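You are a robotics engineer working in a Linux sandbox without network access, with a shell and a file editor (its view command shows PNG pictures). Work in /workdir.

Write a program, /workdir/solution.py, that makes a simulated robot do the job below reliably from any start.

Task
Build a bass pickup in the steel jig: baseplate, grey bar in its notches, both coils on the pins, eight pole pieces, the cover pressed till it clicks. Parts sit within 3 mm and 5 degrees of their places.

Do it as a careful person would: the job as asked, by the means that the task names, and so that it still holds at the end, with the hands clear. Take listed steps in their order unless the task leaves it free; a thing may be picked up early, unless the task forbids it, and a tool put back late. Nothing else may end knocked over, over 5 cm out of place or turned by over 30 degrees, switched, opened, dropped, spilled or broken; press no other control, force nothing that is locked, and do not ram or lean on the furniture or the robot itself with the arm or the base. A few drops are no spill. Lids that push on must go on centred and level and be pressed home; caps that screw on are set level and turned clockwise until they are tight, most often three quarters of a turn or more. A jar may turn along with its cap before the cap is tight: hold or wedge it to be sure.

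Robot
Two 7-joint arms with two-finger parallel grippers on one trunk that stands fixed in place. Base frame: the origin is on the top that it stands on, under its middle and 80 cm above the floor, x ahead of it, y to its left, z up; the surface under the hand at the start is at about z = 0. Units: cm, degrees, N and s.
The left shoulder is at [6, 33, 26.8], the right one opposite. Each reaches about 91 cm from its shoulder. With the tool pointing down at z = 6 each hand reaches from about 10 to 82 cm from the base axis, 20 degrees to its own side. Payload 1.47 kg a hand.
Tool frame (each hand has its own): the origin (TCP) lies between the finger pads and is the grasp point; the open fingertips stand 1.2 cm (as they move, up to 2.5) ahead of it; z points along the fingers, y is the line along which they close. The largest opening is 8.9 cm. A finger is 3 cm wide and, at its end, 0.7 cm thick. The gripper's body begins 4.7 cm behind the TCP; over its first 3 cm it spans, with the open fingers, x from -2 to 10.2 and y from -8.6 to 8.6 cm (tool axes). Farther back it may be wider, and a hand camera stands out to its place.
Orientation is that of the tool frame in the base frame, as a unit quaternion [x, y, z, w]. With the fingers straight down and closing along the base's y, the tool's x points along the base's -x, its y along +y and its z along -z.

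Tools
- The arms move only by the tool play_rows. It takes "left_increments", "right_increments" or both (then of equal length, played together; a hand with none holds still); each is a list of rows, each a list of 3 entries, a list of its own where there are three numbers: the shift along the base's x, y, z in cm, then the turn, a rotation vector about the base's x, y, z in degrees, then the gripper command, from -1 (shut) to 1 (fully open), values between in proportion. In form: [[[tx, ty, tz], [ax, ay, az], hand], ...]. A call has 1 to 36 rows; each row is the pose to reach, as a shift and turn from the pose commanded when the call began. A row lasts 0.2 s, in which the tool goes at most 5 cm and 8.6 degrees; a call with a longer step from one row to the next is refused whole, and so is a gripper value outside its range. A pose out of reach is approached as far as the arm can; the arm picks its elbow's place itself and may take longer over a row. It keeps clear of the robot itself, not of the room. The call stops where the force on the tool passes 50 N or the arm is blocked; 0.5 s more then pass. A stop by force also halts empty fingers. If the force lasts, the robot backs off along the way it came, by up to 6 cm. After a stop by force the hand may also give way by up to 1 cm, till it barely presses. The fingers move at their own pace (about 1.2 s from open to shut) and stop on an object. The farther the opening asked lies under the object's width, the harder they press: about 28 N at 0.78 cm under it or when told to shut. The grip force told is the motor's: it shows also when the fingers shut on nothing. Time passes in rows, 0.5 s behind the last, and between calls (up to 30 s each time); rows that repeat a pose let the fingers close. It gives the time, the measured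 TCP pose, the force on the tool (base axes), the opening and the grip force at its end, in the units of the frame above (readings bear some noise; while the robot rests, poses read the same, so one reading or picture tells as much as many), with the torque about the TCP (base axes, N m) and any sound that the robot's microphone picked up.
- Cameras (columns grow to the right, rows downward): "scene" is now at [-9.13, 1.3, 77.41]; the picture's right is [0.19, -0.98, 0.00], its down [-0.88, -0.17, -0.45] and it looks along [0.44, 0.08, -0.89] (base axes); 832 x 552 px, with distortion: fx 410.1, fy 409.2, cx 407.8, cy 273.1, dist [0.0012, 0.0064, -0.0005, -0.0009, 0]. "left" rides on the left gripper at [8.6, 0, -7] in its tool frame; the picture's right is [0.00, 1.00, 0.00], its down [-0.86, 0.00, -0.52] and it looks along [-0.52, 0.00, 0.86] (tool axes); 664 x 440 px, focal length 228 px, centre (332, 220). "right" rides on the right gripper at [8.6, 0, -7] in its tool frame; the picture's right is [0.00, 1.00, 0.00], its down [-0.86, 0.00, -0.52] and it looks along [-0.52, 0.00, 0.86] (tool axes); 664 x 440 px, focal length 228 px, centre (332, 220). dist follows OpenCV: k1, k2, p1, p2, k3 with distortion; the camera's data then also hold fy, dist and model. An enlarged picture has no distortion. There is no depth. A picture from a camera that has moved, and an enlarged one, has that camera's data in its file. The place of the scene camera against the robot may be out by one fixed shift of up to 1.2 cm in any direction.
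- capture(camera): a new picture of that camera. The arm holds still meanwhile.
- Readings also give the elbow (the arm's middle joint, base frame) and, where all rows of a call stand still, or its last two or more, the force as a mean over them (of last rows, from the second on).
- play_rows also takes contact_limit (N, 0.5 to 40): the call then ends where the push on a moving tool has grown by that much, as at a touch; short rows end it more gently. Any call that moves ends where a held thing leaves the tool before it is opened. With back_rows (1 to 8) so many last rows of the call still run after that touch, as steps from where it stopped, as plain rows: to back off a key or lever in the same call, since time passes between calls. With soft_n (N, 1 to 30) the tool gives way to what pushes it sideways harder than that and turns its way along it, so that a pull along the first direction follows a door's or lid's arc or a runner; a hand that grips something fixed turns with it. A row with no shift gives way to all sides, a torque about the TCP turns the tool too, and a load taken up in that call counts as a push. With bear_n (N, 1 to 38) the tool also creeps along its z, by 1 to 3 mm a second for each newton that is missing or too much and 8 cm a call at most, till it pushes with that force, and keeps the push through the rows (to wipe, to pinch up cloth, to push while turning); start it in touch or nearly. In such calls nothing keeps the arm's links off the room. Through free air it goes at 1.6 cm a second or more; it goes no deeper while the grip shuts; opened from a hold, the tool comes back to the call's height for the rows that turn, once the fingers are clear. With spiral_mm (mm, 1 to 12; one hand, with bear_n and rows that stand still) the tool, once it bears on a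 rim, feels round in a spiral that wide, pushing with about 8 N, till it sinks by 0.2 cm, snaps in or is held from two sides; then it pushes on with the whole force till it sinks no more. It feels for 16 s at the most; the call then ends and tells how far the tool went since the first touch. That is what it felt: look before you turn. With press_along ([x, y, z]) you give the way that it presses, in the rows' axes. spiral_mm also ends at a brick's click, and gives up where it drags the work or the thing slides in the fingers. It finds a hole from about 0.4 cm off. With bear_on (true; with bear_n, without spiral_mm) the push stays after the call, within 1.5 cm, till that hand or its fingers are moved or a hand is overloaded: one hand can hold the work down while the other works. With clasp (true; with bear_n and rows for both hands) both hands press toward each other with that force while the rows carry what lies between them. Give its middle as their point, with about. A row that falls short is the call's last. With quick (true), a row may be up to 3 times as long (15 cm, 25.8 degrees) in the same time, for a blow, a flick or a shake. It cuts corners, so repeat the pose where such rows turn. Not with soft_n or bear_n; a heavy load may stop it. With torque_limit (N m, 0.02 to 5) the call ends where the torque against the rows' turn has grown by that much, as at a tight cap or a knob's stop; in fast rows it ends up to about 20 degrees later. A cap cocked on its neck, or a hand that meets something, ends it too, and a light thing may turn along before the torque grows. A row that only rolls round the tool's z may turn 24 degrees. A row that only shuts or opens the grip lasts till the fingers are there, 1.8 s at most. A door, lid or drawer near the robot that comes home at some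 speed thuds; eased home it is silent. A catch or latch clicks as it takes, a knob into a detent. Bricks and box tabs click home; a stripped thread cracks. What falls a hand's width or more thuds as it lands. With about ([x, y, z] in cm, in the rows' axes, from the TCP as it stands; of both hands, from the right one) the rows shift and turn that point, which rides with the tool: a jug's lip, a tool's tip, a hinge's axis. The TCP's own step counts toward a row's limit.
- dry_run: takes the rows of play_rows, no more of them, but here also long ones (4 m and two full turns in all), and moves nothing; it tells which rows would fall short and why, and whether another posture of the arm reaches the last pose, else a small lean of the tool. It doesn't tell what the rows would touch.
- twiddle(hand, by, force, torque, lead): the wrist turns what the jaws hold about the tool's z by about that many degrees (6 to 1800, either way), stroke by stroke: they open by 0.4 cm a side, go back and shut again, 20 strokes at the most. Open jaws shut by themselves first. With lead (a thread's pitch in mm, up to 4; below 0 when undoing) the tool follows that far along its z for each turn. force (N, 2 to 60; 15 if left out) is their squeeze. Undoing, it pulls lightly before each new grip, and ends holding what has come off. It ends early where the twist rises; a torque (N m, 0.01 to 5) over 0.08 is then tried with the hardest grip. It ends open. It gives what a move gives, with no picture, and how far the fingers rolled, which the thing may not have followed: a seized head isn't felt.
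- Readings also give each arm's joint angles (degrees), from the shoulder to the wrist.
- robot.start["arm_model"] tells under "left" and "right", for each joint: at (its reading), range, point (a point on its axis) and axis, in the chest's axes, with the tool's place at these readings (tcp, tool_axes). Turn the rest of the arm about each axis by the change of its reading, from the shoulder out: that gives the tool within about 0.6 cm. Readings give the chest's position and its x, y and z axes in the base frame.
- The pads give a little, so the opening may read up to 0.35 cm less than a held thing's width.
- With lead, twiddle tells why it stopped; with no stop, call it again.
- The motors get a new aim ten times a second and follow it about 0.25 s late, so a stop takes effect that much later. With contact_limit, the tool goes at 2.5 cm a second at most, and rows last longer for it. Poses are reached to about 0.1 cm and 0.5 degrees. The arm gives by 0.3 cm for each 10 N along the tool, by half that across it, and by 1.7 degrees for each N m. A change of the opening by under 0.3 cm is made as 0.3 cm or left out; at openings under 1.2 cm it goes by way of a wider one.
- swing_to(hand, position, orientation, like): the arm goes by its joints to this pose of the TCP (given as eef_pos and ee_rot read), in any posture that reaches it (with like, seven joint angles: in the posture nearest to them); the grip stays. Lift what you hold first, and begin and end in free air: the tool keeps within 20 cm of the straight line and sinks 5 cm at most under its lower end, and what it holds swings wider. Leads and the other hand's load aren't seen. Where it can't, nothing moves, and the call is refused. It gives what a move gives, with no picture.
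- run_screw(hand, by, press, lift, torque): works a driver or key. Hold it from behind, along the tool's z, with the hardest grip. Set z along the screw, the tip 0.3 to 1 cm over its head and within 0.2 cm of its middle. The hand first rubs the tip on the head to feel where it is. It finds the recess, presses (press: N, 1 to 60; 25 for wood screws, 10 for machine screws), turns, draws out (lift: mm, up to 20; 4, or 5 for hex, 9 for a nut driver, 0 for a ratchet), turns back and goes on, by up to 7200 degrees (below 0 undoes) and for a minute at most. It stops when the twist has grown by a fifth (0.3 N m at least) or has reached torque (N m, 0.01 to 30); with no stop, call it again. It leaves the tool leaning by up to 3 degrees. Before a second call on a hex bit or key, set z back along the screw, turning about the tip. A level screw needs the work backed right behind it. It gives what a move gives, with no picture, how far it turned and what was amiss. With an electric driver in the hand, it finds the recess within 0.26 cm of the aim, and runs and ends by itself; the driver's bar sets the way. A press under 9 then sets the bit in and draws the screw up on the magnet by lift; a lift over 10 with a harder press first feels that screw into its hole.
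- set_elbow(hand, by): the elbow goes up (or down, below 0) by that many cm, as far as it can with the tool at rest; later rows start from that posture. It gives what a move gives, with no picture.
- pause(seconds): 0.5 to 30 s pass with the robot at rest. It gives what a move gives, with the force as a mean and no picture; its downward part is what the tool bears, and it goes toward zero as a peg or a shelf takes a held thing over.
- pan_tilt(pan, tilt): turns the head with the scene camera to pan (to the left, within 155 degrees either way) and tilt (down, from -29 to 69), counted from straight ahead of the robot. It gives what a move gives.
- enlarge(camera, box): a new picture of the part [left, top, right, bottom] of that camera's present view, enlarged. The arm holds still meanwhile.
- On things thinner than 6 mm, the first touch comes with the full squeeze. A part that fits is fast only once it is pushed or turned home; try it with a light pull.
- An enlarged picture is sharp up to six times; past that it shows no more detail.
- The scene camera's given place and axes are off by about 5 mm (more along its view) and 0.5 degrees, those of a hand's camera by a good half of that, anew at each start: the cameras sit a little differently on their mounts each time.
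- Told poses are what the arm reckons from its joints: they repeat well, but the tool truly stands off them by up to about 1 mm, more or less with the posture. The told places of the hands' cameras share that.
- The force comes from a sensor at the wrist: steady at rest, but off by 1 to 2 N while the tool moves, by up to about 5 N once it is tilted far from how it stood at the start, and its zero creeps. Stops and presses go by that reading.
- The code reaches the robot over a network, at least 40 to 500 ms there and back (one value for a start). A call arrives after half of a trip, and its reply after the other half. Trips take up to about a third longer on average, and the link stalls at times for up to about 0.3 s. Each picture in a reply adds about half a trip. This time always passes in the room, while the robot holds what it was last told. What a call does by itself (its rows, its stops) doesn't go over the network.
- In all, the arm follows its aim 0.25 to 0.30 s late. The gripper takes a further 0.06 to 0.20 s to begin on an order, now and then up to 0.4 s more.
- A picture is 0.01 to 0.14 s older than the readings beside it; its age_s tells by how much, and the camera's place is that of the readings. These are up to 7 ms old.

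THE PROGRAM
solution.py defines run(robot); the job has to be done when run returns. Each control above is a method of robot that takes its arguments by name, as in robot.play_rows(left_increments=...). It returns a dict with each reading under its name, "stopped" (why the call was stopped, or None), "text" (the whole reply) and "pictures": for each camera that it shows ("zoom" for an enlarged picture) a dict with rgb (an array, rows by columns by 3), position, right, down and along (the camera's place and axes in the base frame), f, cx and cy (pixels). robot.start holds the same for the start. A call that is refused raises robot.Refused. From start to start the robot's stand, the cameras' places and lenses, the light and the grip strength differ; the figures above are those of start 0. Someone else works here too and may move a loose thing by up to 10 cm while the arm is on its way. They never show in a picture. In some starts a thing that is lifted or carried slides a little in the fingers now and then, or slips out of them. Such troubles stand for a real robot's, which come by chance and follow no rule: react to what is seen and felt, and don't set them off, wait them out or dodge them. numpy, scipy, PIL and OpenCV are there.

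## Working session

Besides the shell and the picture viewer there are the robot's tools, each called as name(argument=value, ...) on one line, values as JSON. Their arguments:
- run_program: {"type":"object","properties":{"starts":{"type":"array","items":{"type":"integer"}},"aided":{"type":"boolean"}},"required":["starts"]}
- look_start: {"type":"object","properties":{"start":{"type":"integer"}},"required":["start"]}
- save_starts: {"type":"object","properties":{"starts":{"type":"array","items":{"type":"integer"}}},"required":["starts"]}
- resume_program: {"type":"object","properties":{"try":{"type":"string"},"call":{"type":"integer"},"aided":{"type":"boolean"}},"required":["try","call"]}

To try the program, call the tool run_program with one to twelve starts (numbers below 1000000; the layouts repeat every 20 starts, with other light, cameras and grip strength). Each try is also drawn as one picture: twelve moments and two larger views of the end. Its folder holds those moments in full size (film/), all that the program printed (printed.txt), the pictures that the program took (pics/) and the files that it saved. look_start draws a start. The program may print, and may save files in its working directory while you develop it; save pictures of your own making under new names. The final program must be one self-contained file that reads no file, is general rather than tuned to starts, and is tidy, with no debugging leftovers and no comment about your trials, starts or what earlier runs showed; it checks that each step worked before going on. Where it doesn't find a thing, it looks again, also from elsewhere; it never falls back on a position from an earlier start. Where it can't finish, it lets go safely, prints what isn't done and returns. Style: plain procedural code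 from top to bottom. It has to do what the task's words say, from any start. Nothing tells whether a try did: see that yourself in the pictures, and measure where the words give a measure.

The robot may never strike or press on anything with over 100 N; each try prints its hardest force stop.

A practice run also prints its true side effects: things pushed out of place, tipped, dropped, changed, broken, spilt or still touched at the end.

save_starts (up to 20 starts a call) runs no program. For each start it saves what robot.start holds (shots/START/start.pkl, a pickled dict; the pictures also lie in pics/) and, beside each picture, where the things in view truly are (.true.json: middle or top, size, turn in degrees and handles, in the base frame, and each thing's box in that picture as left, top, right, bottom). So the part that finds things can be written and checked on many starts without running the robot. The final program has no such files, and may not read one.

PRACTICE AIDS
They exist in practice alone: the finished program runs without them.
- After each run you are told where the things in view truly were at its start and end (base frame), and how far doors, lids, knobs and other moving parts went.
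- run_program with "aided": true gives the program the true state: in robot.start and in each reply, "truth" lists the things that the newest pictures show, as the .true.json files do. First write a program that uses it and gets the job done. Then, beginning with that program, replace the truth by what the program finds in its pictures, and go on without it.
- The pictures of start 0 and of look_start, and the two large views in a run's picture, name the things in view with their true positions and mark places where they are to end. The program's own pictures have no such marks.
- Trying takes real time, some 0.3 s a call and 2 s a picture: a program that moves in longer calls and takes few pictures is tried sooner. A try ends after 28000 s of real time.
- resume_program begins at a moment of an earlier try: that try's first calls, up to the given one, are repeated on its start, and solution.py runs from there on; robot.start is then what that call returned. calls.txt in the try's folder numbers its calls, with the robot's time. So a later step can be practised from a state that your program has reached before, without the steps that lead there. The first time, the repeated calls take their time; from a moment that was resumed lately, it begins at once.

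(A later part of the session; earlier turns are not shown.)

```bash
cd /workdir && grep -n -A22 '^swing \[34.5' runs/014_start3/log.txt | tail -24 | cut -c1-190; echo; grep -B3 -A12 'cover_over' runs/014_start2/log.txt | cut -c1-200; echo;  grep -A8 'coil_over' runs/014_start1/log.txt | cut -c1-200
```

```text
51:swing [34.52, 21.5, 17.98] [22.9, -29.3, -0.9, 152.5, -0.6, 56.8, -67.4] None
52-84  left [34.5  21.5  17.98] -> [34.52 21.51 17.99]  F [-0.1, -0.1, -0.2] w 2.94 0.1 [ 23 -29  -1 152  -1  57 -67] []
53-85  left [34.5 21.5  9.5] -> [34.47 21.54  9.52]  F [-0.4, 0.2, 0.1] w 2.94 0.0 [ 23 -18  -1 160  -1  38 -67] []
54-       bar_pre [('bar', [34.6, 21.5, 1.9], -90.0, 0)]
55-88  left [34.6  21.5   4.22] -> [34.58 21.51  4.16]  F [-0.2, 0.0, 0.0] w 2.94 0.1 [ 23  -7  -1 162   0  25 -68] []
56-90 grip left [34.6  21.5   4.22] -> [34.59 21.51  4.18]  F [-0.2, 0.1, 0.2] w 0.12 0.0 [ 23  -7  -1 162   0  25 -68] []
57-92 open left [34.6  21.5   4.22] -> [34.59 21.51  4.18]  F [-0.1, 0.1, 0.0] w 3.01 0.1 [ 23  -7  -1 162   0  25 -68] []
58-94  left [34.59 21.51 11.5 ] -> [34.54 21.52 11.53]  F [0.0, 0.0, -0.2] w 3.01 0.1 [ 23 -22  -1 159  -1  43 -67] []
59-94  left [34.5  21.5  11.53] -> [34.55 21.5  11.52]  F [0.0, 0.1, -0.2] w 3.01 0.1 [ 23 -22  -1 159  -1  43 -67] []
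60-96  left [34.5 21.5  9.5] -> [34.44 21.49  9.49]  F [-0.1, -0.2, -0.1] w 3.01 0.1 [ 23 -18  -1 160  -1  38 -67] []
61-       bar_pre []
62-97  left [34.5 21.5 18. ] -> [34.48 21.53 18.05]  F [0.1, -0.3, -0.1] w 3.01 0.1 [ 23 -30  -1 153  -1  57 -67] []
63-       moved []
64-99  left [29.5  20.8  18.05] -> [29.47 20.81 18.04]  F [-0.1, 0.1, 0.0] w 3.01 0.1 [ 25 -40   2 159   1  61 -64] []
65-101  left [29.5 20.8  9.5] -> [29.49 20.78  9.55]  F [0.0, -0.2, 0.2] w 3.01 0.1 [ 26 -28   2 168   2  41 -63] []
66-       bar_pre [('bar', [29.5, 20.8, 1.9], -90.0, 0), ('coil', [26.7, 21.5, 2.2], -90.0, 0)]
67-103  left [29.5  20.8   4.22] -> [29.78 20.61  4.86]  F [2.4, -2.0, 9.2] w 3.16 0.1 [ 26 -17   2 169   2  28 -64] []
68-106 grip left [29.78 20.61  4.86] -> [29.67 20.72  4.53]  F [0.1, -0.8, 7.6] w 0.19 0.0 [ 26 -16   2 170   2  26 -64] []
69-108 open left [29.78 20.61  4.86] -> [29.7  20.71  4.59]  F [0.9, -0.5, 2.1] w 2.94 0.1 [ 26 -16   2 170   1  27 -63] []
70-110  left [29.7  20.71 11.5 ] -> [29.47 20.91 10.91]  F [-0.2, 0.1, 0.0] w 3.01 0.0 [ 26 -32   2 167   1  44 -64] []
71-114  left [31.7  11.   10.91] -> [31.68 10.97 10.89]  F [-0.1, 0.0, 0.1] w 4.0 0.0 [ 14 -16  27 153  11  41  32] []
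72-116  left [31.7 11.   9.5] -> [31.64 11.01  9.48]  F [0.0, 0.0, 0.5] w 4.0 0.1 [ 14 -13  28 154  10  38  32] []
73-       coil_pre [('coil', [31.7, 11.0, 2.2], 0.0, 0)]

        in hand [-0.04  0.07  2.06] 0.0 0
402  left [28.23 13.62  9.56] -> [28.25 13.66  9.52]  F [-1.1, -1.5, -0.4] w 5.59 26.4 [ 26 -22  17 162  10  39 -56] []
        in hand [-0.04 -0.03  2.12] -90.0 0
       cover_over [('baseplate', [28.3, 13.4, 4.3], -90.0, 0), ('bar', [28.4, 13.4, 4.1], -90.0, 0), ('coil', [27.1, 13.5, 5.0], -90.0, 0), ('coil', [29.6, 13.4, 5.0], -90.0, 0), ('piece', [27.1, 14.4
406 set left [28.23 13.62  6.46] -> [28.28 13.61  8.82] stopped in row 11 (left hand): the force on the tool changed by as muc F [-1.1, -1.1, 0.6] w 5.59 25.7 [ 26 -21  17 163  10  37 -56] []
        in hand [ 0.   -0.    2.12] -90.0 0
       cover_set [('baseplate', [28.3, 13.4, 4.3], -90.0, 0), ('bar', [28.4, 13.4, 4.1], -90.0, 0), ('coil', [27.1, 13.4, 5.0], -90.0, 0), ('coil', [29.6, 13.4, 5.0], -90.0, 0), ('piece', [27.1, 14.4,
415 press left [28.28 13.54  5.96] -> [28.4  13.42  6.91]  F [-7.8, 4.8, 26.1] w 5.56 26.6 [ 25 -16  18 163   8  32 -55] ['heard: snap']
        in hand [0.04 0.02 2.01] -91.0 0
418 open left [28.4  13.42  6.91] -> [28.37 13.42  6.93]  F [-0.9, -1.4, 0.0] w 7.05 0.1 [ 25 -16  18 163   8  32 -55] []
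419  left [28.37 13.42 11.5 ] -> [28.22 13.52 10.56]  F [-1.3, -1.3, -0.2] w 7.05 0.1 [ 26 -24  17 161   9  42 -56] []
       cover_in [('baseplate', [28.4, 13.4, 4.3], -90.0, 0), ('bar', [28.4, 13.4, 4.1], -90.0, 0), ('coil', [27.2, 13.5, 5.0], -90.0, 0), ('coil', [29.6, 13.4, 5.0], -90.0, 0), ('piece', [27.1, 14.5, 

       coil_over [('baseplate', [28.2, 3.5, 4.3], -90.0, 0), ('bar', [28.2, 3.5, 4.1], -90.0, 0), ('coil', [29.4, 3.5, 6.4], -90.0, 0), ('jig', [28.2, 3.5, 2.7], -90.0, 0)]
122 set left [29.49  3.58  6.81] -> [29.54  3.6   7.45] stopped in row 17 (left hand): the force on the tool changed by as muc F [-0.4, 0.0, -0.1] w 2.4 28.3 [ 30  -3  21 150   6  30 -44] []
        in hand [-0.05  0.05  2.45] -90.0 0
124 open left [29.49  3.58  7.45] -> [29.54  3.6   7.45]  F [-0.5, 0.0, -0.5] w 3.16 0.0 [ 30  -3  21 150   6  30 -44] []
125  left [29.54  3.6  11.5 ] -> [29.52  3.66 11.47]  F [-0.4, -0.3, 0.0] w 3.16 0.0 [ 31 -10  20 148   8  38 -46] []
       coil_in [('baseplate', [28.2, 3.5, 4.3], -90.0, 0), ('bar', [28.2, 3.5, 4.1], -90.0, 0), ('coil', [29.5, 3.5, 5.0], -90.0, 0), ('jig', [28.2, 3.5, 2.7], -90.0, 0), ('board', [28.2, 3.5, 2.3], -
127  left [26.7  26.5  11.47] -> [26.62 26.52 11.4 ]  F [-0.7, -0.5, 0.0] w 3.97 0.1 [ 17 -49  -3 175   1  52 -76] []
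128  left [26.7 26.5  9.5] -> [26.68 26.5   9.49]  F [-0.5, -0.2, -0.1] w 3.97 0.0 [ 17 -45  -3 177   1  47 -76] []
       coil_pre [('coil', [26.7, 26.5, 2.2], -90.0, 0)]
--
       coil_over [('baseplate', [28.2, 3.5, 4.3], -90.0, 0), ('bar', [28.2, 3.5, 4.1], -90.0, 0), ('coil', [26.9, 3.6, 6.4], -90.0, 0), ('coil', [29.5, 3.5, 5.0], -90.0, 0), ('jig', [28.2, 3.5, 2.7], 
141 set left [26.99  3.58  7.16] -> [27.01  3.57  8.32] stopped in row 12 (left hand): the force on the tool changed by as muc F [-0.7, -0.3, 0.5] w 2.4 28.0 [ 35  -7  20 153   8  32 -42] []
        in hand [-0.19  0.12  2.71] -90.0 0
160 open left [26.73  3.54  8.18] -> [26.74  3.54  8.19]  F [-0.3, -0.5, -0.4] w 3.16 0.0 [ 34  -8  22 154   3  29 -37] []
161  left [26.74  3.54 11.5 ] -> [26.79  3.79 11.13]  F [-0.1, -0.1, -0.1] w 3.16 0.1 [ 35 -14  21 153   6  36 -40] []
       coil_in [('baseplate', [28.1, 3.5, 4.3], -90.0, 0), ('bar', [28.1, 3.5, 4.1], -90.0, 0), ('coil', [26.9, 3.5, 5.0], -90.0, 0), ('coil', [29.4, 3.5, 5.0], -90.0, 0), ('jig', [28.1, 3.5, 2.7], -9
163  left [24.9  -9.   11.13] -> [24.97 -8.81 10.74]  F [0.1, -0.6, -0.3] w 2.16 0.0 [ 38   7  28 132  -9  38 -18] []
164  left [24.9 -9.   9.5] -> [24.97 -8.77  9.06]  F [-0.2, -0.5, -0.1] w 2.16 0.1 [ 38   9  28 133 -11  36 -16] []
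       pole_pre [('piece', [24.9, -9.0, 2.7], -90.0, 0)]
```

run_program(starts=[4,5,6,7,8,9,10,11,12,13,14,15], aided=true)

```text
start 4: the program ran to its end; ended at 301 s after 203 calls; force stops 0; side effects: none; picture: runs/015_start4/film.png
truly, at the start (base frame, cm): brass baseplate middle [34.7, 31.5, 2.5], turned -90.0 degrees; grey bar middle [20.8, 31.5, 2.6], turned -90.0 degrees; copper coil middle [26.7, 31.5, 2.2], turned -90.0 degrees; copper coil middle [31.7, 21.0, 2.2], turned 0.0 degrees; pole piece middle [20.7, -4.0, 2.7], turned -90.0 degrees; pole piece middle [20.7, -8.2, 2.7], turned -90.0 degrees; pole piece middle [20.7, -12.4, 2.7], turned -90.0 degrees; pole piece middle [20.7, -16.6, 2.7], turned -90.0 degrees; pole piece middle [24.9, -4.0, 2.7], turned -90.0 degrees; pole piece middle [24.9, -8.2, 2.7], turned -90.0 degrees; pole piece middle [24.9, -12.4, 2.7], turned -90.0 degrees; pole piece middle [24.9, -16.6, 2.7], turned -90.0 degrees; black pickup cover middle [33.0, -5.0, 2.7], turned 0.0 degrees; steel threaded insert middle [42.5, -5.0, 1.0], turned -70.0 degrees; brass threaded insert middle [45.5, 3.5, 1.0], turned -70.0 degrees; pine block middle [58.5, -13.0, 1.7], turned -85.0 degrees
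truly, at the end (base frame, cm): brass baseplate middle [28.2, 8.4, 4.3], turned -90.0 degrees; grey bar middle [28.2, 8.4, 4.1], turned -90.0 degrees; copper coil middle [27.0, 8.4, 5.0], turned -90.0 degrees; copper coil middle [29.5, 8.4, 5.0], turned -90.0 degrees; pole piece middle [27.0, 11.3, 4.9], turned -90.0 degrees; pole piece middle [27.0, 9.4, 4.9], turned -90.0 degrees; pole piece middle [27.0, 7.5, 4.9], turned -90.0 degrees; pole piece middle [27.0, 5.6, 4.9], turned -90.0 degrees; pole piece middle [29.5, 11.3, 4.9], turned -90.0 degrees; pole piece middle [29.5, 9.4, 4.9], turned -90.0 degrees; pole piece middle [29.5, 7.5, 4.9], turned -90.0 degrees; pole piece middle [29.5, 5.6, 4.9], turned -90.0 degrees; black pickup cover middle [28.2, 8.4, 4.9], turned -90.0 degrees; steel pickup jig middle [28.2, 8.4, 2.7], turned -90.0 degrees; pickup assembly board middle [28.3, 8.4, 2.3], turned -90.0 degrees; cardboard sheet middle [33.8, 8.0, 0.2], turned -89.0 degrees
truly, parts that move: left bench drawer slides from 0 (shut) to 340 (open) mm: 0 at the start, 0 to 0 on the way, 0 at the end; right bench drawer slides from 0 (shut) to 340 (open) mm: 0 at the start, 0 to 0 on the way, 0 at the end
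cover bottom 5.699035336788043
spiral cover 1.67 [-0.16 -0.09 -1.67] : it sank and bears again, or is held from two sides; the comm []
   SHORT press [28.07        8.53        5.96096466] [28.18  8.37  6.95]
297.0 press ['heard: snap']
cover bottom 3.7890353367880443 [-4.3, 6.6, 25.6]
   SHORT  [28.16  8.39 11.5 ] [27.99  8.54 10.54]
END [('baseplate', [0.0, -0.1, 4.3], 0), ('bar', [0.0, -0.1, 4.1], 0), ('coil', [-1.2, -0.1, 5.0], 0), ('coil', [1.3, -0.1, 5.0], 0), ('piece', [-1.2, 2.8, 4.9], 0), ('piece', [-1.2, 0.9, 4.9], 0), ('piece', [-1.2, -1.0, 4.9], 0), ('piece', [-1.2, -2.9, 4.9], 0), ('piece', [1.3, 2.8, 4.9], 0), ('piece', [1.3, 0.9, 4.9], 0), ('piece', [1.3, -1.0, 4.9], 0), ('piece', [1.3, -2.9, 4.9], 0), ('cover', [0.0, -0.1, 4.9], 0), ('jig', [0.0, -0.1, 2.7], 0)]

start 5: the program ran to its end; ended at 343 s after 206 calls; force stops 0; side effects: none; picture: runs/015_start5/film.png
truly, at the start (base frame, cm): brass baseplate middle [34.7, 26.5, 2.5], turned -90.0 degrees; grey bar middle [20.8, 26.5, 2.6], turned -90.0 degrees; copper coil middle [26.7, 26.5, 2.2], turned -90.0 degrees; copper coil middle [31.7, 16.0, 2.2], turned 0.0 degrees; pole piece middle [20.7, -9.0, 2.7], turned -90.0 degrees; pole piece middle [20.7, -13.2, 2.7], turned -90.0 degrees; pole piece middle [20.7, -17.4, 2.7], turned -90.0 degrees; pole piece middle [20.7, -21.6, 2.7], turned -90.0 degrees; pole piece middle [24.9, -9.0, 2.7], turned -90.0 degrees; pole piece middle [24.9, -13.2, 2.7], turned -90.0 degrees; pole piece middle [24.9, -17.4, 2.7], turned -90.0 degrees; pole piece middle [24.9, -21.6, 2.7], turned -90.0 degrees; black pickup cover middle [33.0, -10.0, 2.7], turned 0.0 degrees; black neck bolt middle [45.0, 29.0, 4.0], turned -98.0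 degrees; steel threaded insert middle [42.5, -10.0, 1.0], turned -70.0 degrees; mahogany trial block middle [45.0, 29.0, 1.8], turned -98.0 degrees
truly, at the end (base frame, cm): brass baseplate middle [28.4, 3.2, 4.3], turned -90.0 degrees; grey bar middle [28.4, 3.2, 4.1], turned -90.0 degrees; copper coil middle [27.2, 3.2, 5.0], turned -90.0 degrees; copper coil middle [29.7, 3.2, 5.0], turned -90.0 degrees; pole piece middle [27.2, 6.1, 4.9], turned -90.0 degrees; pole piece middle [27.2, 4.1, 4.9], turned -89.0 degrees; pole piece middle [27.2, 2.3, 4.9], turned -91.0 degrees; pole piece middle [27.2, 0.4, 4.9], turned -90.0 degrees; pole piece middle [29.7, 6.1, 4.9], turned -90.0 degrees; pole piece middle [29.7, 4.2, 4.9], turned -90.0 degrees; pole piece middle [29.7, 2.2, 4.9], turned -90.0 degrees; pole piece middle [29.7, 0.3, 4.9], turned -91.0 degrees; black pickup cover middle [28.4, 3.5, 5.8], turned -90.0 degrees; steel pickup jig middle [28.4, 3.3, 2.7], turned -90.0 degrees; pickup assembly board middle [28.4, 3.2, 2.3], turned -90.0 degrees; cardboard sheet middle [33.9, 2.9, 0.2], turned -89.0 degrees
truly, parts that move: left bench drawer slides from 0 (shut) to 340 (open) mm: 0 at the start, 0 to 0 on the way, 0 at the end; right bench drawer slides from 0 (shut) to 340 (open) mm: 0 at the start, 0 to 0 on the way, 0 at the end
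spiral pole 1.17 [-0.17 -0.24 -1.17] : it sank and bears again, or is held from two sides; the comm []
spiral pole 1.34 [-0.12 -0.19 -1.34] : it sank and bears again, or is held from two sides; the comm []
spiral pole 1.31 [ 0.   -0.26 -1.31] : it sank and bears again, or is held from two sides; the comm []
cover bottom 5.639035336788044
spiral cover 0.96 [-0.05  0.3  -0.96] : it sank and bears again, or is held from two sides; the comm []
   SHORT press [28.18        3.92        5.96096466] [28.4   3.58  7.14]
EVENT slid 339.4 black pickup cover press [-0.08  0.03 -0.76] tilt 11 w 5.54 26.0
cover bottom 3.9790353367880438 [-6.1, 5.2, 27.4]
   SHORT  [28.4   3.59 11.5 ] [28.19  3.92 10.32]
END [('baseplate', [0.2, -0.3, 4.3], 0), ('bar', [0.2, -0.3, 4.1], 0), ('coil', [-1.0, -0.3, 5.0], 0), ('coil', [1.5, -0.3, 5.0], 0), ('piece', [-1.0, 2.6, 4.9], 0), ('piece', [-1.0, 0.6, 4.9], 0), ('piece', [-1.0, -1.2, 4.9], 0), ('piece', [-1.0, -3.1, 4.9], 0), ('piece', [1.5, 2.6, 4.9], 0), ('piece', [1.5, 0.7, 4.9], 0), ('piece', [1.5, -1.3, 4.9], 0), ('piece', [1.5, -3.2, 4.9], 0), ('cover', [0.2, 0.0, 5.8], 11), ('jig', [0.2, -0.2, 2.7], 0)]

start 6: the program ran to its end; ended at 346 s after 204 calls; force stops 0; side effects: none; picture: runs/015_start6/film.png
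truly, at the start (base frame, cm): brass baseplate middle [34.7, 36.5, 2.5], turned -90.0 degrees; grey bar middle [20.8, 36.5, 2.6], turned -90.0 degrees; copper coil middle [26.7, 36.5, 2.2], turned -90.0 degrees; copper coil middle [31.7, 26.0, 2.2], turned 0.0 degrees; pole piece middle [20.7, 1.0, 2.7], turned -90.0 degrees; pole piece middle [20.7, -3.2, 2.7], turned -90.0 degrees; pole piece middle [20.7, -7.4, 2.7], turned -90.0 degrees; pole piece middle [20.7, -11.6, 2.7], turned -90.0 degrees; pole piece middle [24.9, 1.0, 2.7], turned -90.0 degrees; pole piece middle [24.9, -3.2, 2.7], turned -90.0 degrees; pole piece middle [24.9, -7.4, 2.7], turned -90.0 degrees; pole piece middle [24.9, -11.6, 2.7], turned -90.0 degrees; black pickup cover middle [33.0, 0.0, 2.7], turned 0.0 degrees; black neck bolt middle [45.0, 39.0, 4.0], turned -98.0 degrees; mahogany trial block middle [45.0, 39.0, 1.8], turned -98.0 degrees; steel threaded insert middle [42.5, 0.0, 1.0], turned -70.0 degrees
truly, at the end (base frame, cm): brass baseplate middle [28.3, 13.5, 4.3], turned -90.0 degrees; grey bar middle [28.4, 13.5, 4.1], turned -90.0 degrees; copper coil middle [27.1, 13.5, 5.0], turned -90.0 degrees; copper coil middle [29.6, 13.5, 5.0], turned -90.0 degrees; pole piece middle [27.1, 16.3, 4.9], turned -90.0 degrees; pole piece middle [27.1, 14.4, 4.9], turned -90.0 degrees; pole piece middle [27.1, 12.5, 4.9], turned -90.0 degrees; pole piece middle [27.1, 10.6, 4.9], turned -90.0 degrees; pole piece middle [29.6, 16.3, 4.9], turned -91.0 degrees; pole piece middle [29.6, 14.4, 4.9], turned -91.0 degrees; pole piece middle [29.6, 12.5, 4.9], turned -90.0 degrees; pole piece middle [29.6, 10.6, 4.9], turned -90.0 degrees; black pickup cover middle [28.3, 13.5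, 4.9], turned -90.0 degrees; steel pickup jig middle [28.3, 13.4, 2.7], turned -90.0 degrees; pickup assembly board middle [28.3, 13.4, 2.3], turned -90.0 degrees; cardboard sheet middle [33.9, 13.0, 0.2], turned -89.0 degrees
truly, parts that move: left bench drawer slides from 0 (shut) to 340 (open) mm: 0 at the start, 0 to 0 on the way, 0 at the end; right bench drawer slides from 0 (shut) to 340 (open) mm: 0 at the start, 0 to 0 on the way, 0 at the end
spiral pole 1.32 [-0.05  0.12 -1.32] : it sank and bears again, or is held from two sides; the comm []
cover bottom 5.709035336788043
spiral cover 1.68 [ 0.09 -0.09 -1.68] : it sank and bears again, or is held from two sides; the comm []
   SHORT press [28.32       13.53        5.96096466] [28.42 13.39  6.95]
341.8 press ['heard: snap']
cover bottom 3.7890353367880443 [-9.0, 4.7, 26.3]
   SHORT  [28.39 13.4  11.5 ] [28.29 13.49 10.53]
END [('baseplate', [0.1, 0.0, 4.3], 0), ('bar', [0.2, 0.0, 4.1], 0), ('coil', [-1.1, 0.0, 5.0], 0), ('coil', [1.4, 0.0, 5.0], 0), ('piece', [-1.1, 2.8, 4.9], 0), ('piece', [-1.1, 0.9, 4.9], 0), ('piece', [-1.1, -1.0, 4.9], 0), ('piece', [-1.1, -2.9, 4.9], 0), ('piece', [1.4, 2.8, 4.9], 0), ('piece', [1.4, 0.9, 4.9], 0), ('piece', [1.4, -1.0, 4.9], 0), ('piece', [1.4, -2.9, 4.9], 0), ('cover', [0.1, 0.0, 4.9], 0), ('jig', [0.1, -0.1, 2.7], 0)]

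start 7: the program ran to its end; ended at 432 s after 226 calls; force stops 0; side effects: none; picture: runs/015_start7/film.png
truly, at the start (base frame, cm): brass baseplate middle [34.7, 21.5, 2.5], turned -90.0 degrees; grey bar middle [20.8, 21.5, 2.6], turned -90.0 degrees; copper coil middle [26.7, 21.5, 2.2], turned -90.0 degrees; copper coil middle [31.7, 11.0, 2.2], turned 0.0 degrees; pole piece middle [20.7, -14.0, 2.7], turned -90.0 degrees; pole piece middle [20.7, -18.2, 2.7], turned -90.0 degrees; pole piece middle [20.7, -22.4, 2.7], turned -90.0 degrees; pole piece middle [20.7, -26.6, 2.7], turned -90.0 degrees; pole piece middle [24.9, -14.0, 2.7], turned -90.0 degrees; pole piece middle [24.9, -18.2, 2.7], turned -90.0 degrees; pole piece middle [24.9, -22.4, 2.7], turned -90.0 degrees; pole piece middle [24.9, -26.6, 2.7], turned -90.0 degrees; black pickup cover middle [33.0, -15.0, 2.7], turned 0.0 degrees; pencil middle [47.5, 7.0, 0.8], turned -82.0 degrees; black neck bolt middle [45.0, 24.0, 4.0], turned -98.0 degrees; walnut trial block middle [58.5, 4.0, 1.4], turned -84.0 degrees
truly, at the end (base frame, cm): brass baseplate middle [28.4, -1.9, 4.3], turned -90.0 degrees; copper coil middle [27.1, -2.0, 5.0], turned -90.0 degrees; copper coil middle [29.6, -2.0, 5.0], turned -90.0 degrees; pole piece middle [27.1, 0.9, 4.9], turned -88.0 degrees; pole piece middle [27.1, -1.0, 4.9], turned -91.0 degrees; pole piece middle [27.1, -2.9, 4.9], turned -86.0 degrees; pole piece middle [27.2, -4.8, 4.9], turned -88.0 degrees; pole piece middle [29.7, 0.9, 4.9], turned -90.0 degrees; pole piece middle [29.7, -1.0, 4.9], turned -89.0 degrees; pole piece middle [29.7, -2.9, 4.9], turned -90.0 degrees; pole piece middle [29.7, -4.8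, 4.9], turned -88.0 degrees; black pickup cover middle [28.3, -1.5, 5.8], turned -90.0 degrees; steel pickup jig middle [28.4, -1.9, 2.7], turned -90.0 degrees; pickup assembly board middle [28.4, -1.8, 2.3], turned -90.0 degrees; cardboard sheet middle [33.9, -2.2, 0.2], turned -89.0 degrees; brass threaded insert middle [45.6, -6.7, 1.0], turned -70.0 degrees
truly, parts that move: left bench drawer slides from 0 (shut) to 340 (open) mm: 0 at the start, 0 to 0 on the way, 0 at the end; right bench drawer slides from 0 (shut) to 340 (open) mm: 0 at the start, 0 to 0 on the way, 0 at the end
EVENT new place 89.7 grey bar [30.7, 21.0, 1.9] -90.0 0 hand [34.45 21.5   4.22]
EVENT missed grey bar {'name': 'grey bar', 'centre': [30.7, 21.0, 1.9], 'size': [8.4, 1.2, 0.6], 'yaw': -90.0, 'tilt': 0, 'foot_top_z': [1.6, 2.2]}
EVENT moved grey bar [34.5 21.5] [([30.7, 21.0, 1.9], -90.0, 0)]
spiral bar 0.58 [-0.1  -0.21 -0.58]  []
spiral coil 0.45 [-0.28 -0.17 -0.45] : it sank and bears again, or is held from two sides; the comm []
spiral pole 1.35 [-0.16 -0.12 -1.35] : it sank and bears again, or is held from two sides; the comm []
spiral pole 1.31 [-0.24 -0.28 -1.31] : it sank and bears again, or is held from two sides; the comm []
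spiral pole 1.25 [-0.27 -0.19 -1.25] : it sank and bears again, or is held from two sides; the comm []
spiral pole 1.29 [-0.25 -0.2  -1.29] : it sank and bears again, or is held from two sides; the comm []
spiral pole 1.24 [-0.19 -0.21 -1.24] : it sank and bears again, or is held from two sides; the comm []
spiral pole 1.28 [-0.14 -0.18 -1.28] : it sank and bears again, or is held from two sides; the comm []
spiral pole 1.36 [-0.16 -0.25 -1.36] : it sank and bears again, or is held from two sides; the comm []
spiral pole 1.26 [-0.14 -0.34 -1.26] : it sank and bears again, or is held from two sides; the comm []
cover bottom 5.659035336788044
spiral cover 0.88 [ 0.02  0.17 -0.88] : it sank and bears again, or is held from two sides; the comm []
EVENT slid 428.0 black pickup cover press [-0.1   0.08 -0.15] tilt 11 w 5.59 26.9
cover bottom 4.599035336788043 [-0.2, 0.6, 1.4]
END [('baseplate', [0.2, -0.4, 4.3], 0), ('bar', [0.2, -0.5, 4.1], 0), ('coil', [-1.1, -0.5, 5.0], 0), ('coil', [1.4, -0.5, 5.0], 0), ('piece', [-1.1, 2.4, 4.9], 0), ('piece', [-1.1, 0.5, 4.9], 0), ('piece', [-1.1, -1.4, 4.9], 0), ('piece', [-1.0, -3.3, 4.9], 0), ('piece', [1.5, 2.4, 4.9], 0), ('piece', [1.5, 0.5, 4.9], 0), ('piece', [1.5, -1.4, 4.9], 0), ('piece', [1.5, -3.3, 4.9], 0), ('cover', [0.1, 0.0, 5.8], 11), ('jig', [0.2, -0.4, 2.7], 0)]

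start 8: the program ran to its end; ended at 359 s after 207 calls; force stops 0; side effects: none; picture: runs/015_start8/film.png
truly, at the start (base frame, cm): brass baseplate middle [34.7, 31.5, 2.5], turned -90.0 degrees; grey bar middle [20.8, 31.5, 2.6], turned -90.0 degrees; copper coil middle [26.7, 31.5, 2.2], turned -90.0 degrees; copper coil middle [31.7, 21.0, 2.2], turned 0.0 degrees; pole piece middle [20.7, -4.0, 2.7], turned -90.0 degrees; pole piece middle [20.7, -8.2, 2.7], turned -90.0 degrees; pole piece middle [20.7, -12.4, 2.7], turned -90.0 degrees; pole piece middle [20.7, -16.6, 2.7], turned -90.0 degrees; pole piece middle [24.9, -4.0, 2.7], turned -90.0 degrees; pole piece middle [24.9, -8.2, 2.7], turned -90.0 degrees; pole piece middle [24.9, -12.4, 2.7], turned -90.0 degrees; pole piece middle [24.9, -16.6, 2.7], turned -90.0 degrees; black pickup cover middle [33.0, -5.0, 2.7], turned 0.0 degrees; steel threaded insert middle [42.5, -5.0, 1.0], turned -70.0 degrees; black neck bolt middle [45.0, 34.0, 4.0], turned -98.0 degrees; long hex key middle [42.6, -18.6, 1.4], turned -12.0 degrees
truly, at the end (base frame, cm): brass baseplate middle [28.1, 8.4, 4.3], turned -90.0 degrees; grey bar middle [28.1, 8.4, 4.1], turned -90.0 degrees; copper coil middle [26.9, 8.4, 5.0], turned -89.0 degrees; copper coil middle [31.6, 21.0, 2.2], turned 0.0 degrees; pole piece middle [26.9, 11.2, 4.9], turned -89.0 degrees; pole piece middle [24.8, 0.8, 3.5], turned -103.0 degrees; pole piece middle [26.9, 5.6, 4.9], turned -91.0 degrees; pole piece middle [29.2, 11.2, 4.9], turned -90.0 degrees; pole piece middle [29.4, 9.4, 4.9], turned -89.0 degrees; pole piece middle [29.4, 7.4, 4.9], turned -90.0 degrees; pole piece middle [29.4, 5.6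, 4.9], turned -90.0 degrees; black pickup cover middle [32.6, -4.4, 2.7], turned -15.0 degrees; pickup assembly board middle [28.2, 8.4, 2.3], turned -90.0 degrees; steel pickup jig middle [28.1, 8.4, 2.7], turned -90.0 degrees; cardboard sheet middle [33.8, 8.0, 0.2], turned -89.0 degrees; steel threaded insert middle [42.5, -5.0, 1.0], turned -70.0 degrees
truly, parts that move: drill quill slides from 0 (shut) to 60 (open) mm: 48.6 at the start, 48.6 to 48.6 on the way, 48.6 at the end; left bench drawer slides from 0 (shut) to 340 (open) mm: 0 at the start, 0 to 0 on the way, 0 at the end; right bench drawer slides from 0 (shut) to 340 (open) mm: 0 at the start, 0 to 0 on the way, 0 at the end
EVENT lost 117.0 copper coil at [31.67 21.01  9.07] going to [31.7 21.   9.3]
spiral pole 1.22 [-0.2  -0.19 -1.22] : it sank and bears again, or is held from two sides; the comm []
spiral pole 1.25 [-0.11 -0.21 -1.25] : it sank and bears again, or is held from two sides; the comm []
EVENT new place 303.2 pole piece [24.8, 0.8, 3.5] -103.0 0 hand [26.08  4.79 10.04]
EVENT lost 303.2 pole piece at [26.08  4.79 10.04] going to [27.   7.6 10.1]
EVENT new place 349.6 black pickup cover [32.6, -4.4, 2.7] -15.0 0 hand [31.52 -0.83  9.54]
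EVENT lost 349.6 black pickup cover at [31.52 -0.83  9.54] going to [28.2  8.6  9.6]
END [('baseplate', [-0.1, -0.1, 4.3], 0), ('bar', [-0.1, -0.1, 4.1], 0), ('coil', [-1.3, -0.1, 5.0], 0), ('piece', [-1.3, 2.7, 4.9], 0), ('piece', [-1.3, 0.8, 4.9], 0), ('piece', [-1.3, -2.9, 4.9], 0), ('piece', [1.0, 2.7, 4.9], 0), ('piece', [1.2, 0.9, 4.9], 0), ('piece', [1.2, -1.1, 4.9], 0), ('piece', [1.2, -2.9, 4.9], 0), ('board', [0.0, -0.1, 2.3], 0), ('jig', [-0.1, -0.1, 2.7], 0), ('sheet', [5.6, -0.5, 0.2], 0)]

start 9: the program ran to its end; ended at 405 s after 260 calls; force stops 0; side effects: none; picture: runs/015_start9/film.png
truly, at the start (base frame, cm): brass baseplate middle [34.7, 26.5, 2.5], turned -90.0 degrees; grey bar middle [20.8, 26.5, 2.6], turned -90.0 degrees; copper coil middle [26.7, 26.5, 2.2], turned -90.0 degrees; copper coil middle [31.7, 16.0, 2.2], turned 0.0 degrees; pole piece middle [20.7, -9.0, 2.7], turned -90.0 degrees; pole piece middle [20.7, -13.2, 2.7], turned -90.0 degrees; pole piece middle [20.7, -17.4, 2.7], turned -90.0 degrees; pole piece middle [20.7, -21.6, 2.7], turned -90.0 degrees; pole piece middle [24.9, -9.0, 2.7], turned -90.0 degrees; pole piece middle [24.9, -13.2, 2.7], turned -90.0 degrees; pole piece middle [24.9, -17.4, 2.7], turned -90.0 degrees; pole piece middle [24.9, -21.6, 2.7], turned -90.0 degrees; black pickup cover middle [33.0, -10.0, 2.7], turned 0.0 degrees; black neck bolt middle [45.0, 29.0, 4.0], turned -98.0 degrees; steel pickup jig middle [28.2, 3.5, 2.7], turned -90.0 degrees; steel threaded insert middle [42.5, -10.0, 1.0], turned -70.0 degrees
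truly, at the end (base frame, cm): brass baseplate middle [31.8, 25.1, 2.5], turned -93.0 degrees; grey bar middle [27.2, 3.3, 3.7], turned -89.0 degrees; copper coil middle [25.3, 3.5, 4.4], turned -89.0 degrees; copper coil middle [29.4, 3.7, 4.0], turned -90.0 degrees; pole piece middle [27.3, 8.8, 4.2], turned 130.0 degrees; pole piece middle [28.3, 5.3, 5.1], turned -89.0 degrees; pole piece middle [27.8, 2.2, 4.9], turned -80.0 degrees; pole piece middle [27.8, 0.5, 5.0], turned -81.0 degrees; pole piece middle [47.2, 2.7, 0.9], turned 178.0 degrees; pole piece middle [45.6, -4.8, 0.9], turned 159.0 degrees; pole piece middle [44.5, 0.8, 0.9], turned 179.0 degrees; black pickup cover middle [29.0, 3.6, 5.4], turned -90.0 degrees; steel pickup jig middle [28.1, 3.4, 2.7], turned -90.0 degrees; pickup assembly board middle [28.1, 3.4, 2.3], turned -90.0 degrees; cardboard sheet middle [33.7, 2.9, 0.2], turned -89.0 degrees; brass threaded insert middle [45.4, -1.6, 1.0], turned -70.0 degrees
truly, parts that move: left bench drawer slides from 0 (shut) to 340 (open) mm: 0 at the start, 0 to 0 on the way, 0 at the end; right bench drawer slides from 0 (shut) to 340 (open) mm: 0 at the start, 0 to 0 on the way, 0 at the end
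3.0, 'tilt': 0, 'foot_top_z': [1.6, 3.4]}
EVENT moved brass baseplate [34.7 26.5] [([32.0, 25.2, 2.5], -93.0, 0)]
EVENT missed brass baseplate {'name': 'brass baseplate', 'centre': [32.0, 25.2, 2.5], 'size': [10.2, 5.6, 1.8], 'yaw': -93.0, 'tilt': 0, 'foot_top_z': [1.6, 3.4]}
EVENT moved brass baseplate [34.7 26.5] [([32.0, 25.2, 2.5], -93.0, 0)]
EVENT missed brass baseplate {'name': 'brass baseplate', 'centre': [32.0, 25.2, 2.5], 'size': [10.2, 5.6, 1.8], 'yaw': -93.0, 'tilt': 0, 'foot_top_z': [1.6, 3.4]}
EVENT lost 109.0 grey bar at [28.21  3.47  6.48] going to [28.2  3.5  6.5]
EVENT moved grey bar [34.5 26.5] [([28.5, 3.5, 3.7], -91.0, 0)]
EVENT new place 208.3 grey bar [27.5, 3.4, 3.7] -89.0 0 hand [29.46  6.81  8.2 ]
spiral pole 0.9 [-0.03  0.41 -0.9 ] : it sank and bears again, or is held from two sides; the comm []
EVENT new place 246.0 pole piece [34.8, 2.0, 2.3] 135.0 100 hand [29.57  2.57 11.47]
EVENT new place 247.8 pole piece [45.6, -4.8, 0.9] 159.0 90 hand [ 24.95 -21.62  11.42]
EVENT new place 261.9 copper coil [29.4, 3.8, 4.0] -89.0 0 hand [29.53  0.65  8.46]
EVENT new place 261.9 pole piece [45.2, 2.8, 0.9] -2.0 90 hand [29.53  0.65  8.46]
EVENT new place 263.6 pole piece [47.3, 2.7, 0.9] 178.0 90 hand [29.53  0.64  8.46]
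EVENT new place 295.6 copper coil [26.2, 4.1, 4.6] -88.0 2 hand [27.4   6.58  8.98]
spiral pole 0.3 [ 0.41  0.18 -0.3 ]  []
EVENT new place 339.5 copper coil [25.4, 3.9, 4.5] -87.0 21 hand [26.78  2.53  8.54]
EVENT new place 339.5 pole piece [27.2, 8.8, 4.2] 130.0 90 hand [26.78  2.53  8.54]
EVENT new place 339.5 pole piece [28.4, 5.4, 5.1] -90.0 89 hand [26.78  2.53  8.54]
spiral pole 0.52 [-0.21 -0.07 -0.52] : it sank and bears again, or is held from two sides; the comm []
EVENT new place 342.1 pole piece [32.1, 1.2, 4.3] -178.0 88 hand [26.73  2.53 11.51]
EVENT new place 344.1 pole piece [44.5, 0.8, 0.9] 179.0 90 hand [ 20.71 -21.71  11.46]
cover bottom 5.089035336788044
spiral cover 0.1 [ 0.17  0.06 -0.1 ]  []
EVENT slid 401.8 black pickup cover press [-0.07  0.06 -0.59] tilt 2 w 5.59 27.5
cover bottom 4.099035336788043 [1.2, 0.6, 0.5]
END [('bar', [-1.0, -0.2, 3.7], 0), ('coil', [-2.9, 0.0, 4.4], 21), ('coil', [1.2, 0.2, 4.0], 0), ('piece', [-0.9, 5.3, 4.2], 90), ('piece', [0.1, 1.8, 5.1], 89), ('piece', [-0.4, -1.3, 4.9], 52), ('piece', [-0.4, -3.0, 5.0], 51), ('piece', [1.2, 3.0, 4.5], 0), ('cover', [0.8, 0.1, 5.4], 11), ('jig', [-0.1, -0.1, 2.7], 0), ('board', [-0.1, -0.1, 2.3], 0), ('sheet', [5.5, -0.6, 0.2], 0)]

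start 10: the program ran to its end; ended at 434 s after 211 calls; force stops 0; side effects: none; picture: runs/015_start10/film.png
truly, at the start (base frame, cm): brass baseplate middle [34.7, 36.5, 2.5], turned -90.0 degrees; copper coil middle [26.7, 36.5, 2.2], turned -90.0 degrees; copper coil middle [31.7, 26.0, 2.2], turned 0.0 degrees; pole piece middle [20.7, 1.0, 2.7], turned -90.0 degrees; pole piece middle [20.7, -3.2, 2.7], turned -90.0 degrees; pole piece middle [20.7, -7.4, 2.7], turned -90.0 degrees; pole piece middle [20.7, -11.6, 2.7], turned -90.0 degrees; pole piece middle [24.9, 1.0, 2.7], turned -90.0 degrees; pole piece middle [24.9, -3.2, 2.7], turned -90.0 degrees; pole piece middle [24.9, -7.4, 2.7], turned -90.0 degrees; pole piece middle [24.9, -11.6, 2.7], turned -90.0 degrees; black pickup cover middle [33.0, 0.0, 2.7], turned 0.0 degrees; black neck bolt middle [45.0, 39.0, 4.0], turned -98.0 degrees; mahogany trial block middle [45.0, 39.0, 1.8], turned -98.0 degrees; steel threaded insert middle [42.5, 0.0, 1.0], turned -70.0 degrees; neck bolt middle [60.3, 46.0, 0.8], turned -173.0 degrees
truly, at the end (base frame, cm): brass baseplate middle [28.3, 13.4, 4.3], turned -90.0 degrees; grey bar middle [28.3, 13.4, 4.1], turned -90.0 degrees; copper coil middle [27.0, 13.4, 5.0], turned -90.0 degrees; copper coil middle [29.5, 13.4, 5.0], turned -90.0 degrees; pole piece middle [27.1, 16.2, 4.9], turned -91.0 degrees; pole piece middle [27.1, 14.3, 4.9], turned -87.0 degrees; pole piece middle [27.1, 12.4, 4.9], turned -89.0 degrees; pole piece middle [27.1, 10.5, 4.9], turned -94.0 degrees; pole piece middle [29.5, 16.2, 4.9], turned -88.0 degrees; pole piece middle [29.6, 14.3, 4.9], turned -87.0 degrees; pole piece middle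 [29.6, 12.4, 4.9], turned -90.0 degrees; pole piece middle [29.5, 10.5, 4.9], turned -93.0 degrees; black pickup cover middle [28.3, 13.4, 4.9], turned -90.0 degrees; steel pickup jig middle [28.3, 13.4, 2.7], turned -90.0 degrees; pickup assembly board middle [28.4, 13.3, 2.3], turned -90.0 degrees; cardboard sheet middle [33.9, 12.9, 0.2], turned -89.0 degrees
truly, parts that move: left bench drawer slides from 0 (shut) to 340 (open) mm: 0 at the start, 0 to 0 on the way, 0 at the end
EVENT new place 2.2 neck bolt [61.5, 41.2, 0.8] -156.0 86 hand [44.63 42.12 31.07]
spiral bar 0.49 [ 0.09  0.24 -0.49] : it sank and bears again, or is held from two sides; the comm []
spiral pole 1.29 [-0.12 -0.11 -1.29]  []
   SHORT  [29.38 16.29 11.5 ] [29.06 16.51 11.03]
spiral pole 1.35 [-0.07  0.   -1.35] : it sank and bears again, or is held from two sides; the comm []
spiral pole 1.18 [-0.03  0.05 -1.18]  []
spiral pole 1.32 [-0.16 -0.02 -1.32] : it sank and bears again, or is held from two sides; the comm []
spiral pole 1.36 [-0.16  0.07 -1.36] : it sank and bears again, or is held from two sides; the comm []
spiral pole 1.22 [ 0.1  -0.1  -1.22]  []
spiral pole 1.03 [-0.11 -0.27 -1.03] : it sank and bears again, or is held from two sides; the comm []
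cover bottom 5.689035336788043
spiral cover 1.75 [-0.06 -0.17 -1.75] : it sank and bears again, or is held from two sides; the comm []
   SHORT press [28.17       13.45        5.96096466] [28.28 13.42  6.9 ]
429.0 press ['heard: snap']
cover bottom 3.7390353367880445 [-6.9, 7.6, 25.2]
   SHORT  [28.26 13.43 11.5 ] [28.15 13.44 10.57]
END [('baseplate', [0.1, -0.1, 4.3], 0), ('bar', [0.1, -0.1, 4.1], 0), ('coil', [-1.2, -0.1, 5.0], 0), ('coil', [1.3, -0.1, 5.0], 0), ('piece', [-1.1, 2.7, 4.9], 0), ('piece', [-1.1, 0.8, 4.9], 0), ('piece', [-1.1, -1.1, 4.9], 0), ('piece', [-1.1, -3.0, 4.9], 0), ('piece', [1.3, 2.7, 4.9], 0), ('piece', [1.4, 0.8, 4.9], 0), ('piece', [1.4, -1.1, 4.9], 0), ('piece', [1.3, -3.0, 4.9], 0), ('cover', [0.1, -0.1, 4.9], 0), ('jig', [0.1, -0.1, 2.7], 0)]

start 11: the program ran to its end; ended at 297 s after 209 calls; force stops 0; side effects: none; picture: runs/015_start11/film.png
truly, at the start (base frame, cm): brass baseplate middle [34.7, 21.5, 2.5], turned -90.0 degrees; grey bar middle [20.8, 21.5, 2.6], turned -90.0 degrees; copper coil middle [26.7, 21.5, 2.2], turned -90.0 degrees; copper coil middle [31.7, 11.0, 2.2], turned 0.0 degrees; pole piece middle [20.7, -14.0, 2.7], turned -90.0 degrees; pole piece middle [20.7, -18.2, 2.7], turned -90.0 degrees; pole piece middle [20.7, -22.4, 2.7], turned -90.0 degrees; pole piece middle [20.7, -26.6, 2.7], turned -90.0 degrees; pole piece middle [24.9, -14.0, 2.7], turned -90.0 degrees; pole piece middle [24.9, -18.2, 2.7], turned -90.0 degrees; pole piece middle [24.9, -22.4, 2.7], turned -90.0 degrees; pole piece middle [24.9, -26.6, 2.7], turned -90.0 degrees; black pickup cover middle [33.0, -15.0, 2.7], turned 0.0 degrees; steel pickup jig middle [28.2, -1.5, 2.7], turned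 -90.0 degrees; pencil middle [47.5, 7.0, 0.8], turned -82.0 degrees; black neck bolt middle [45.0, 24.0, 4.0], turned -98.0 degrees
truly, at the end (base frame, cm): brass baseplate middle [28.3, -1.6, 4.3], turned -90.0 degrees; copper coil middle [27.1, -1.6, 5.0], turned -90.0 degrees; copper coil middle [29.6, -1.6, 5.0], turned -90.0 degrees; pole piece middle [27.1, 1.3, 4.9], turned -90.0 degrees; pole piece middle [27.1, -0.6, 4.9], turned -90.0 degrees; pole piece middle [27.0, -2.5, 4.9], turned -90.0 degrees; pole piece middle [27.1, -4.5, 4.9], turned -90.0 degrees; pole piece middle [29.6, 1.2, 4.9], turned -90.0 degrees; pole piece middle [29.6, -0.7, 4.9], turned -90.0 degrees; pole piece middle [29.6, -2.5, 4.9], turned -90.0 degrees; pole piece middle [29.6, -4.4, 4.9], turned -90.0 degrees; black pickup cover middle [28.3, -1.6, 4.9], turned -90.0 degrees; steel pickup jig middle [28.3, -1.6, 2.7], turned -90.0 degrees; pickup assembly board middle [28.3, -1.6, 2.3], turned -90.0 degrees; cardboard sheet middle [33.8, -2.0, 0.2], turned -89.0 degrees; brass threaded insert middle [45.5, -6.5, 1.0], turned -70.0 degrees
truly, parts that move: left bench drawer slides from 0 (shut) to 340 (open) mm: 0 at the start, 0 to 0 on the way, 0 at the end; right bench drawer slides from 0 (shut) to 340 (open) mm: 0 at the start, 0 to 0 on the way, 0 at the end
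EVENT new place 109.0 copper coil [27.7, 19.3, 2.3] -92.0 0 hand [26.66 21.54  9.49]
EVENT new place 109.0 copper coil [28.3, 18.0, 2.2] -93.0 0 hand [26.66 21.54  9.49]
EVENT new place 110.2 copper coil [30.0, 14.4, 2.2] -93.0 0 hand [26.66 21.49 17.9 ]
EVENT moved copper coil [26.7 21.5] [([30.0, 14.4, 2.2], -93.0, 0), ([29.5, -1.5, 5.0], -90.0, 0)]
spiral pole 1.31 [-0.01  0.05 -1.31] : it sank and bears again, or is held from two sides; the comm []
cover bottom 3.9790353367880438
   SHORT press [28.23       -1.38        5.96096466] [28.34 -1.55  6.97]
293.7 press ['heard: snap']
cover bottom 3.809035336788044 [-5.3, 8.9, 26.3]
   SHORT  [28.32 -1.53 11.5 ] [28.14 -1.4  10.42]
END [('baseplate', [0.1, -0.1, 4.3], 0), ('bar', [0.1, -0.1, 4.1], 0), ('coil', [-1.1, -0.1, 5.0], 0), ('coil', [1.4, -0.1, 5.0], 0), ('piece', [-1.1, 2.8, 4.9], 0), ('piece', [-1.1, 0.9, 4.9], 0), ('piece', [-1.2, -1.0, 4.9], 0), ('piece', [-1.1, -3.0, 4.9], 0), ('piece', [1.4, 2.7, 4.9], 0), ('piece', [1.4, 0.8, 4.9], 0), ('piece', [1.4, -1.0, 4.9], 0), ('piece', [1.4, -2.9, 4.9], 0), ('cover', [0.1, -0.1, 4.9], 0), ('jig', [0.1, -0.1, 2.7], 0)]

start 12: the program ran to its end; ended at 338 s after 206 calls; force stops 0; side effects: none; picture: runs/015_start12/film.png
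truly, at the start (base frame, cm): brass baseplate middle [34.7, 36.5, 2.5], turned -90.0 degrees; grey bar middle [20.8, 36.5, 2.6], turned -90.0 degrees; copper coil middle [26.7, 36.5, 2.2], turned -90.0 degrees; copper coil middle [31.7, 26.0, 2.2], turned 0.0 degrees; pole piece middle [20.7, 1.0, 2.7], turned -90.0 degrees; pole piece middle [20.7, -3.2, 2.7], turned -90.0 degrees; pole piece middle [20.7, -7.4, 2.7], turned -90.0 degrees; pole piece middle [20.7, -11.6, 2.7], turned -90.0 degrees; pole piece middle [24.9, 1.0, 2.7], turned -90.0 degrees; pole piece middle [24.9, -3.2, 2.7], turned -90.0 degrees; pole piece middle [24.9, -11.6, 2.7], turned -90.0 degrees; black pickup cover middle [33.0, 0.0, 2.7], turned 0.0 degrees; steel threaded insert middle [42.5, 0.0, 1.0], turned -70.0 degrees; pine block middle [58.5, -8.0, 1.7], turned -85.0 degrees; brass threaded insert middle [45.5, 8.5, 1.0], turned -70.0 degrees; black neck bolt middle [45.0, 39.0, 4.0], turned -98.0 degrees
truly, at the end (base frame, cm): brass baseplate middle [28.2, 13.5, 4.3], turned -90.0 degrees; copper coil middle [27.0, 13.5, 5.0], turned -90.0 degrees; copper coil middle [29.4, 13.5, 5.0], turned -90.0 degrees; pole piece middle [26.9, 16.3, 4.9], turned -94.0 degrees; pole piece middle [26.9, 14.4, 4.9], turned -93.0 degrees; pole piece middle [26.9, 12.5, 4.9], turned -94.0 degrees; pole piece middle [27.0, 10.6, 4.9], turned -92.0 degrees; pole piece middle [29.4, 14.4, 4.9], turned -89.0 degrees; pole piece middle [29.4, 12.5, 4.9], turned -90.0 degrees; pole piece middle [29.4, 10.6, 4.9], turned -90.0 degrees; black pickup cover middle [28.2, 13.2, 5.8], turned -89.0 degrees; steel pickup jig middle [28.2, 13.4, 2.7], turned -90.0 degrees; pickup assembly board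 middle [28.2, 13.4, 2.3], turned -90.0 degrees; cardboard sheet middle [33.8, 13.0, 0.2], turned -89.0 degrees; brass threaded insert middle [45.5, 8.4, 1.0], turned -70.0 degrees; steel threaded insert middle [42.5, -0.1, 1.0], turned -70.0 degrees
truly, parts that move: drill quill slides from 0 (shut) to 60 (open) mm: 48.6 at the start, 48.6 to 48.6 on the way, 48.6 at the end; left bench drawer slides from 0 (shut) to 340 (open) mm: 0 at the start, 0 to 0 on the way, 0 at the end; right bench drawer slides from 0 (shut) to 340 (open) mm: 0 at the start, 0 to 0 on the way, 0 at the end
EVENT new place 53.6 pole piece [24.9, -7.4, 2.7] -90.0 0 hand [33.   31.98 17.97]
spiral pole 1.29 [ 0.15 -0.2  -1.29] : it sank and bears again, or is held from two sides; the comm []
spiral pole 1.33 [ 0.04 -0.04 -1.33] : it sank and bears again, or is held from two sides; the comm []
spiral pole 1.26 [ 0.04 -0.29 -1.26]  []
EVENT slid 260.9 pole piece None [0.01 0.01 0.01] tilt 3 w 0.97 27.7
cover bottom 5.709035336788043
spiral cover 0.64 [-0.1  -0.22 -0.64] : it sank and bears again, or is held from two sides; the comm []
EVENT slid 335.4 black pickup cover press [-0.09  0.06 -0.13] tilt 8 w 5.56 25.0
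cover bottom 4.899035336788044 [-0.7, 0.3, 0.9]
END [('baseplate', [0.0, 0.0, 4.3], 0), ('bar', [0.0, 0.0, 4.1], 0), ('coil', [-1.2, 0.0, 5.0], 0), ('coil', [1.2, 0.0, 5.0], 0), ('piece', [-1.3, 2.8, 4.9], 0), ('piece', [-1.3, 0.9, 4.9], 0), ('piece', [-1.3, -1.0, 4.9], 0), ('piece', [-1.2, -2.9, 4.9], 0), ('piece', [1.2, 2.8, 4.9], 0), ('piece', [1.2, 0.9, 4.9], 0), ('piece', [1.2, -1.0, 4.9], 0), ('piece', [1.2, -2.9, 4.9], 0), ('cover', [0.0, -0.3, 5.8], 11), ('jig', [0.0, -0.1, 2.7], 0)]

start 13: the program ran to its end; ended at 303 s after 207 calls; force stops 0; side effects: none; picture: runs/015_start13/film.png
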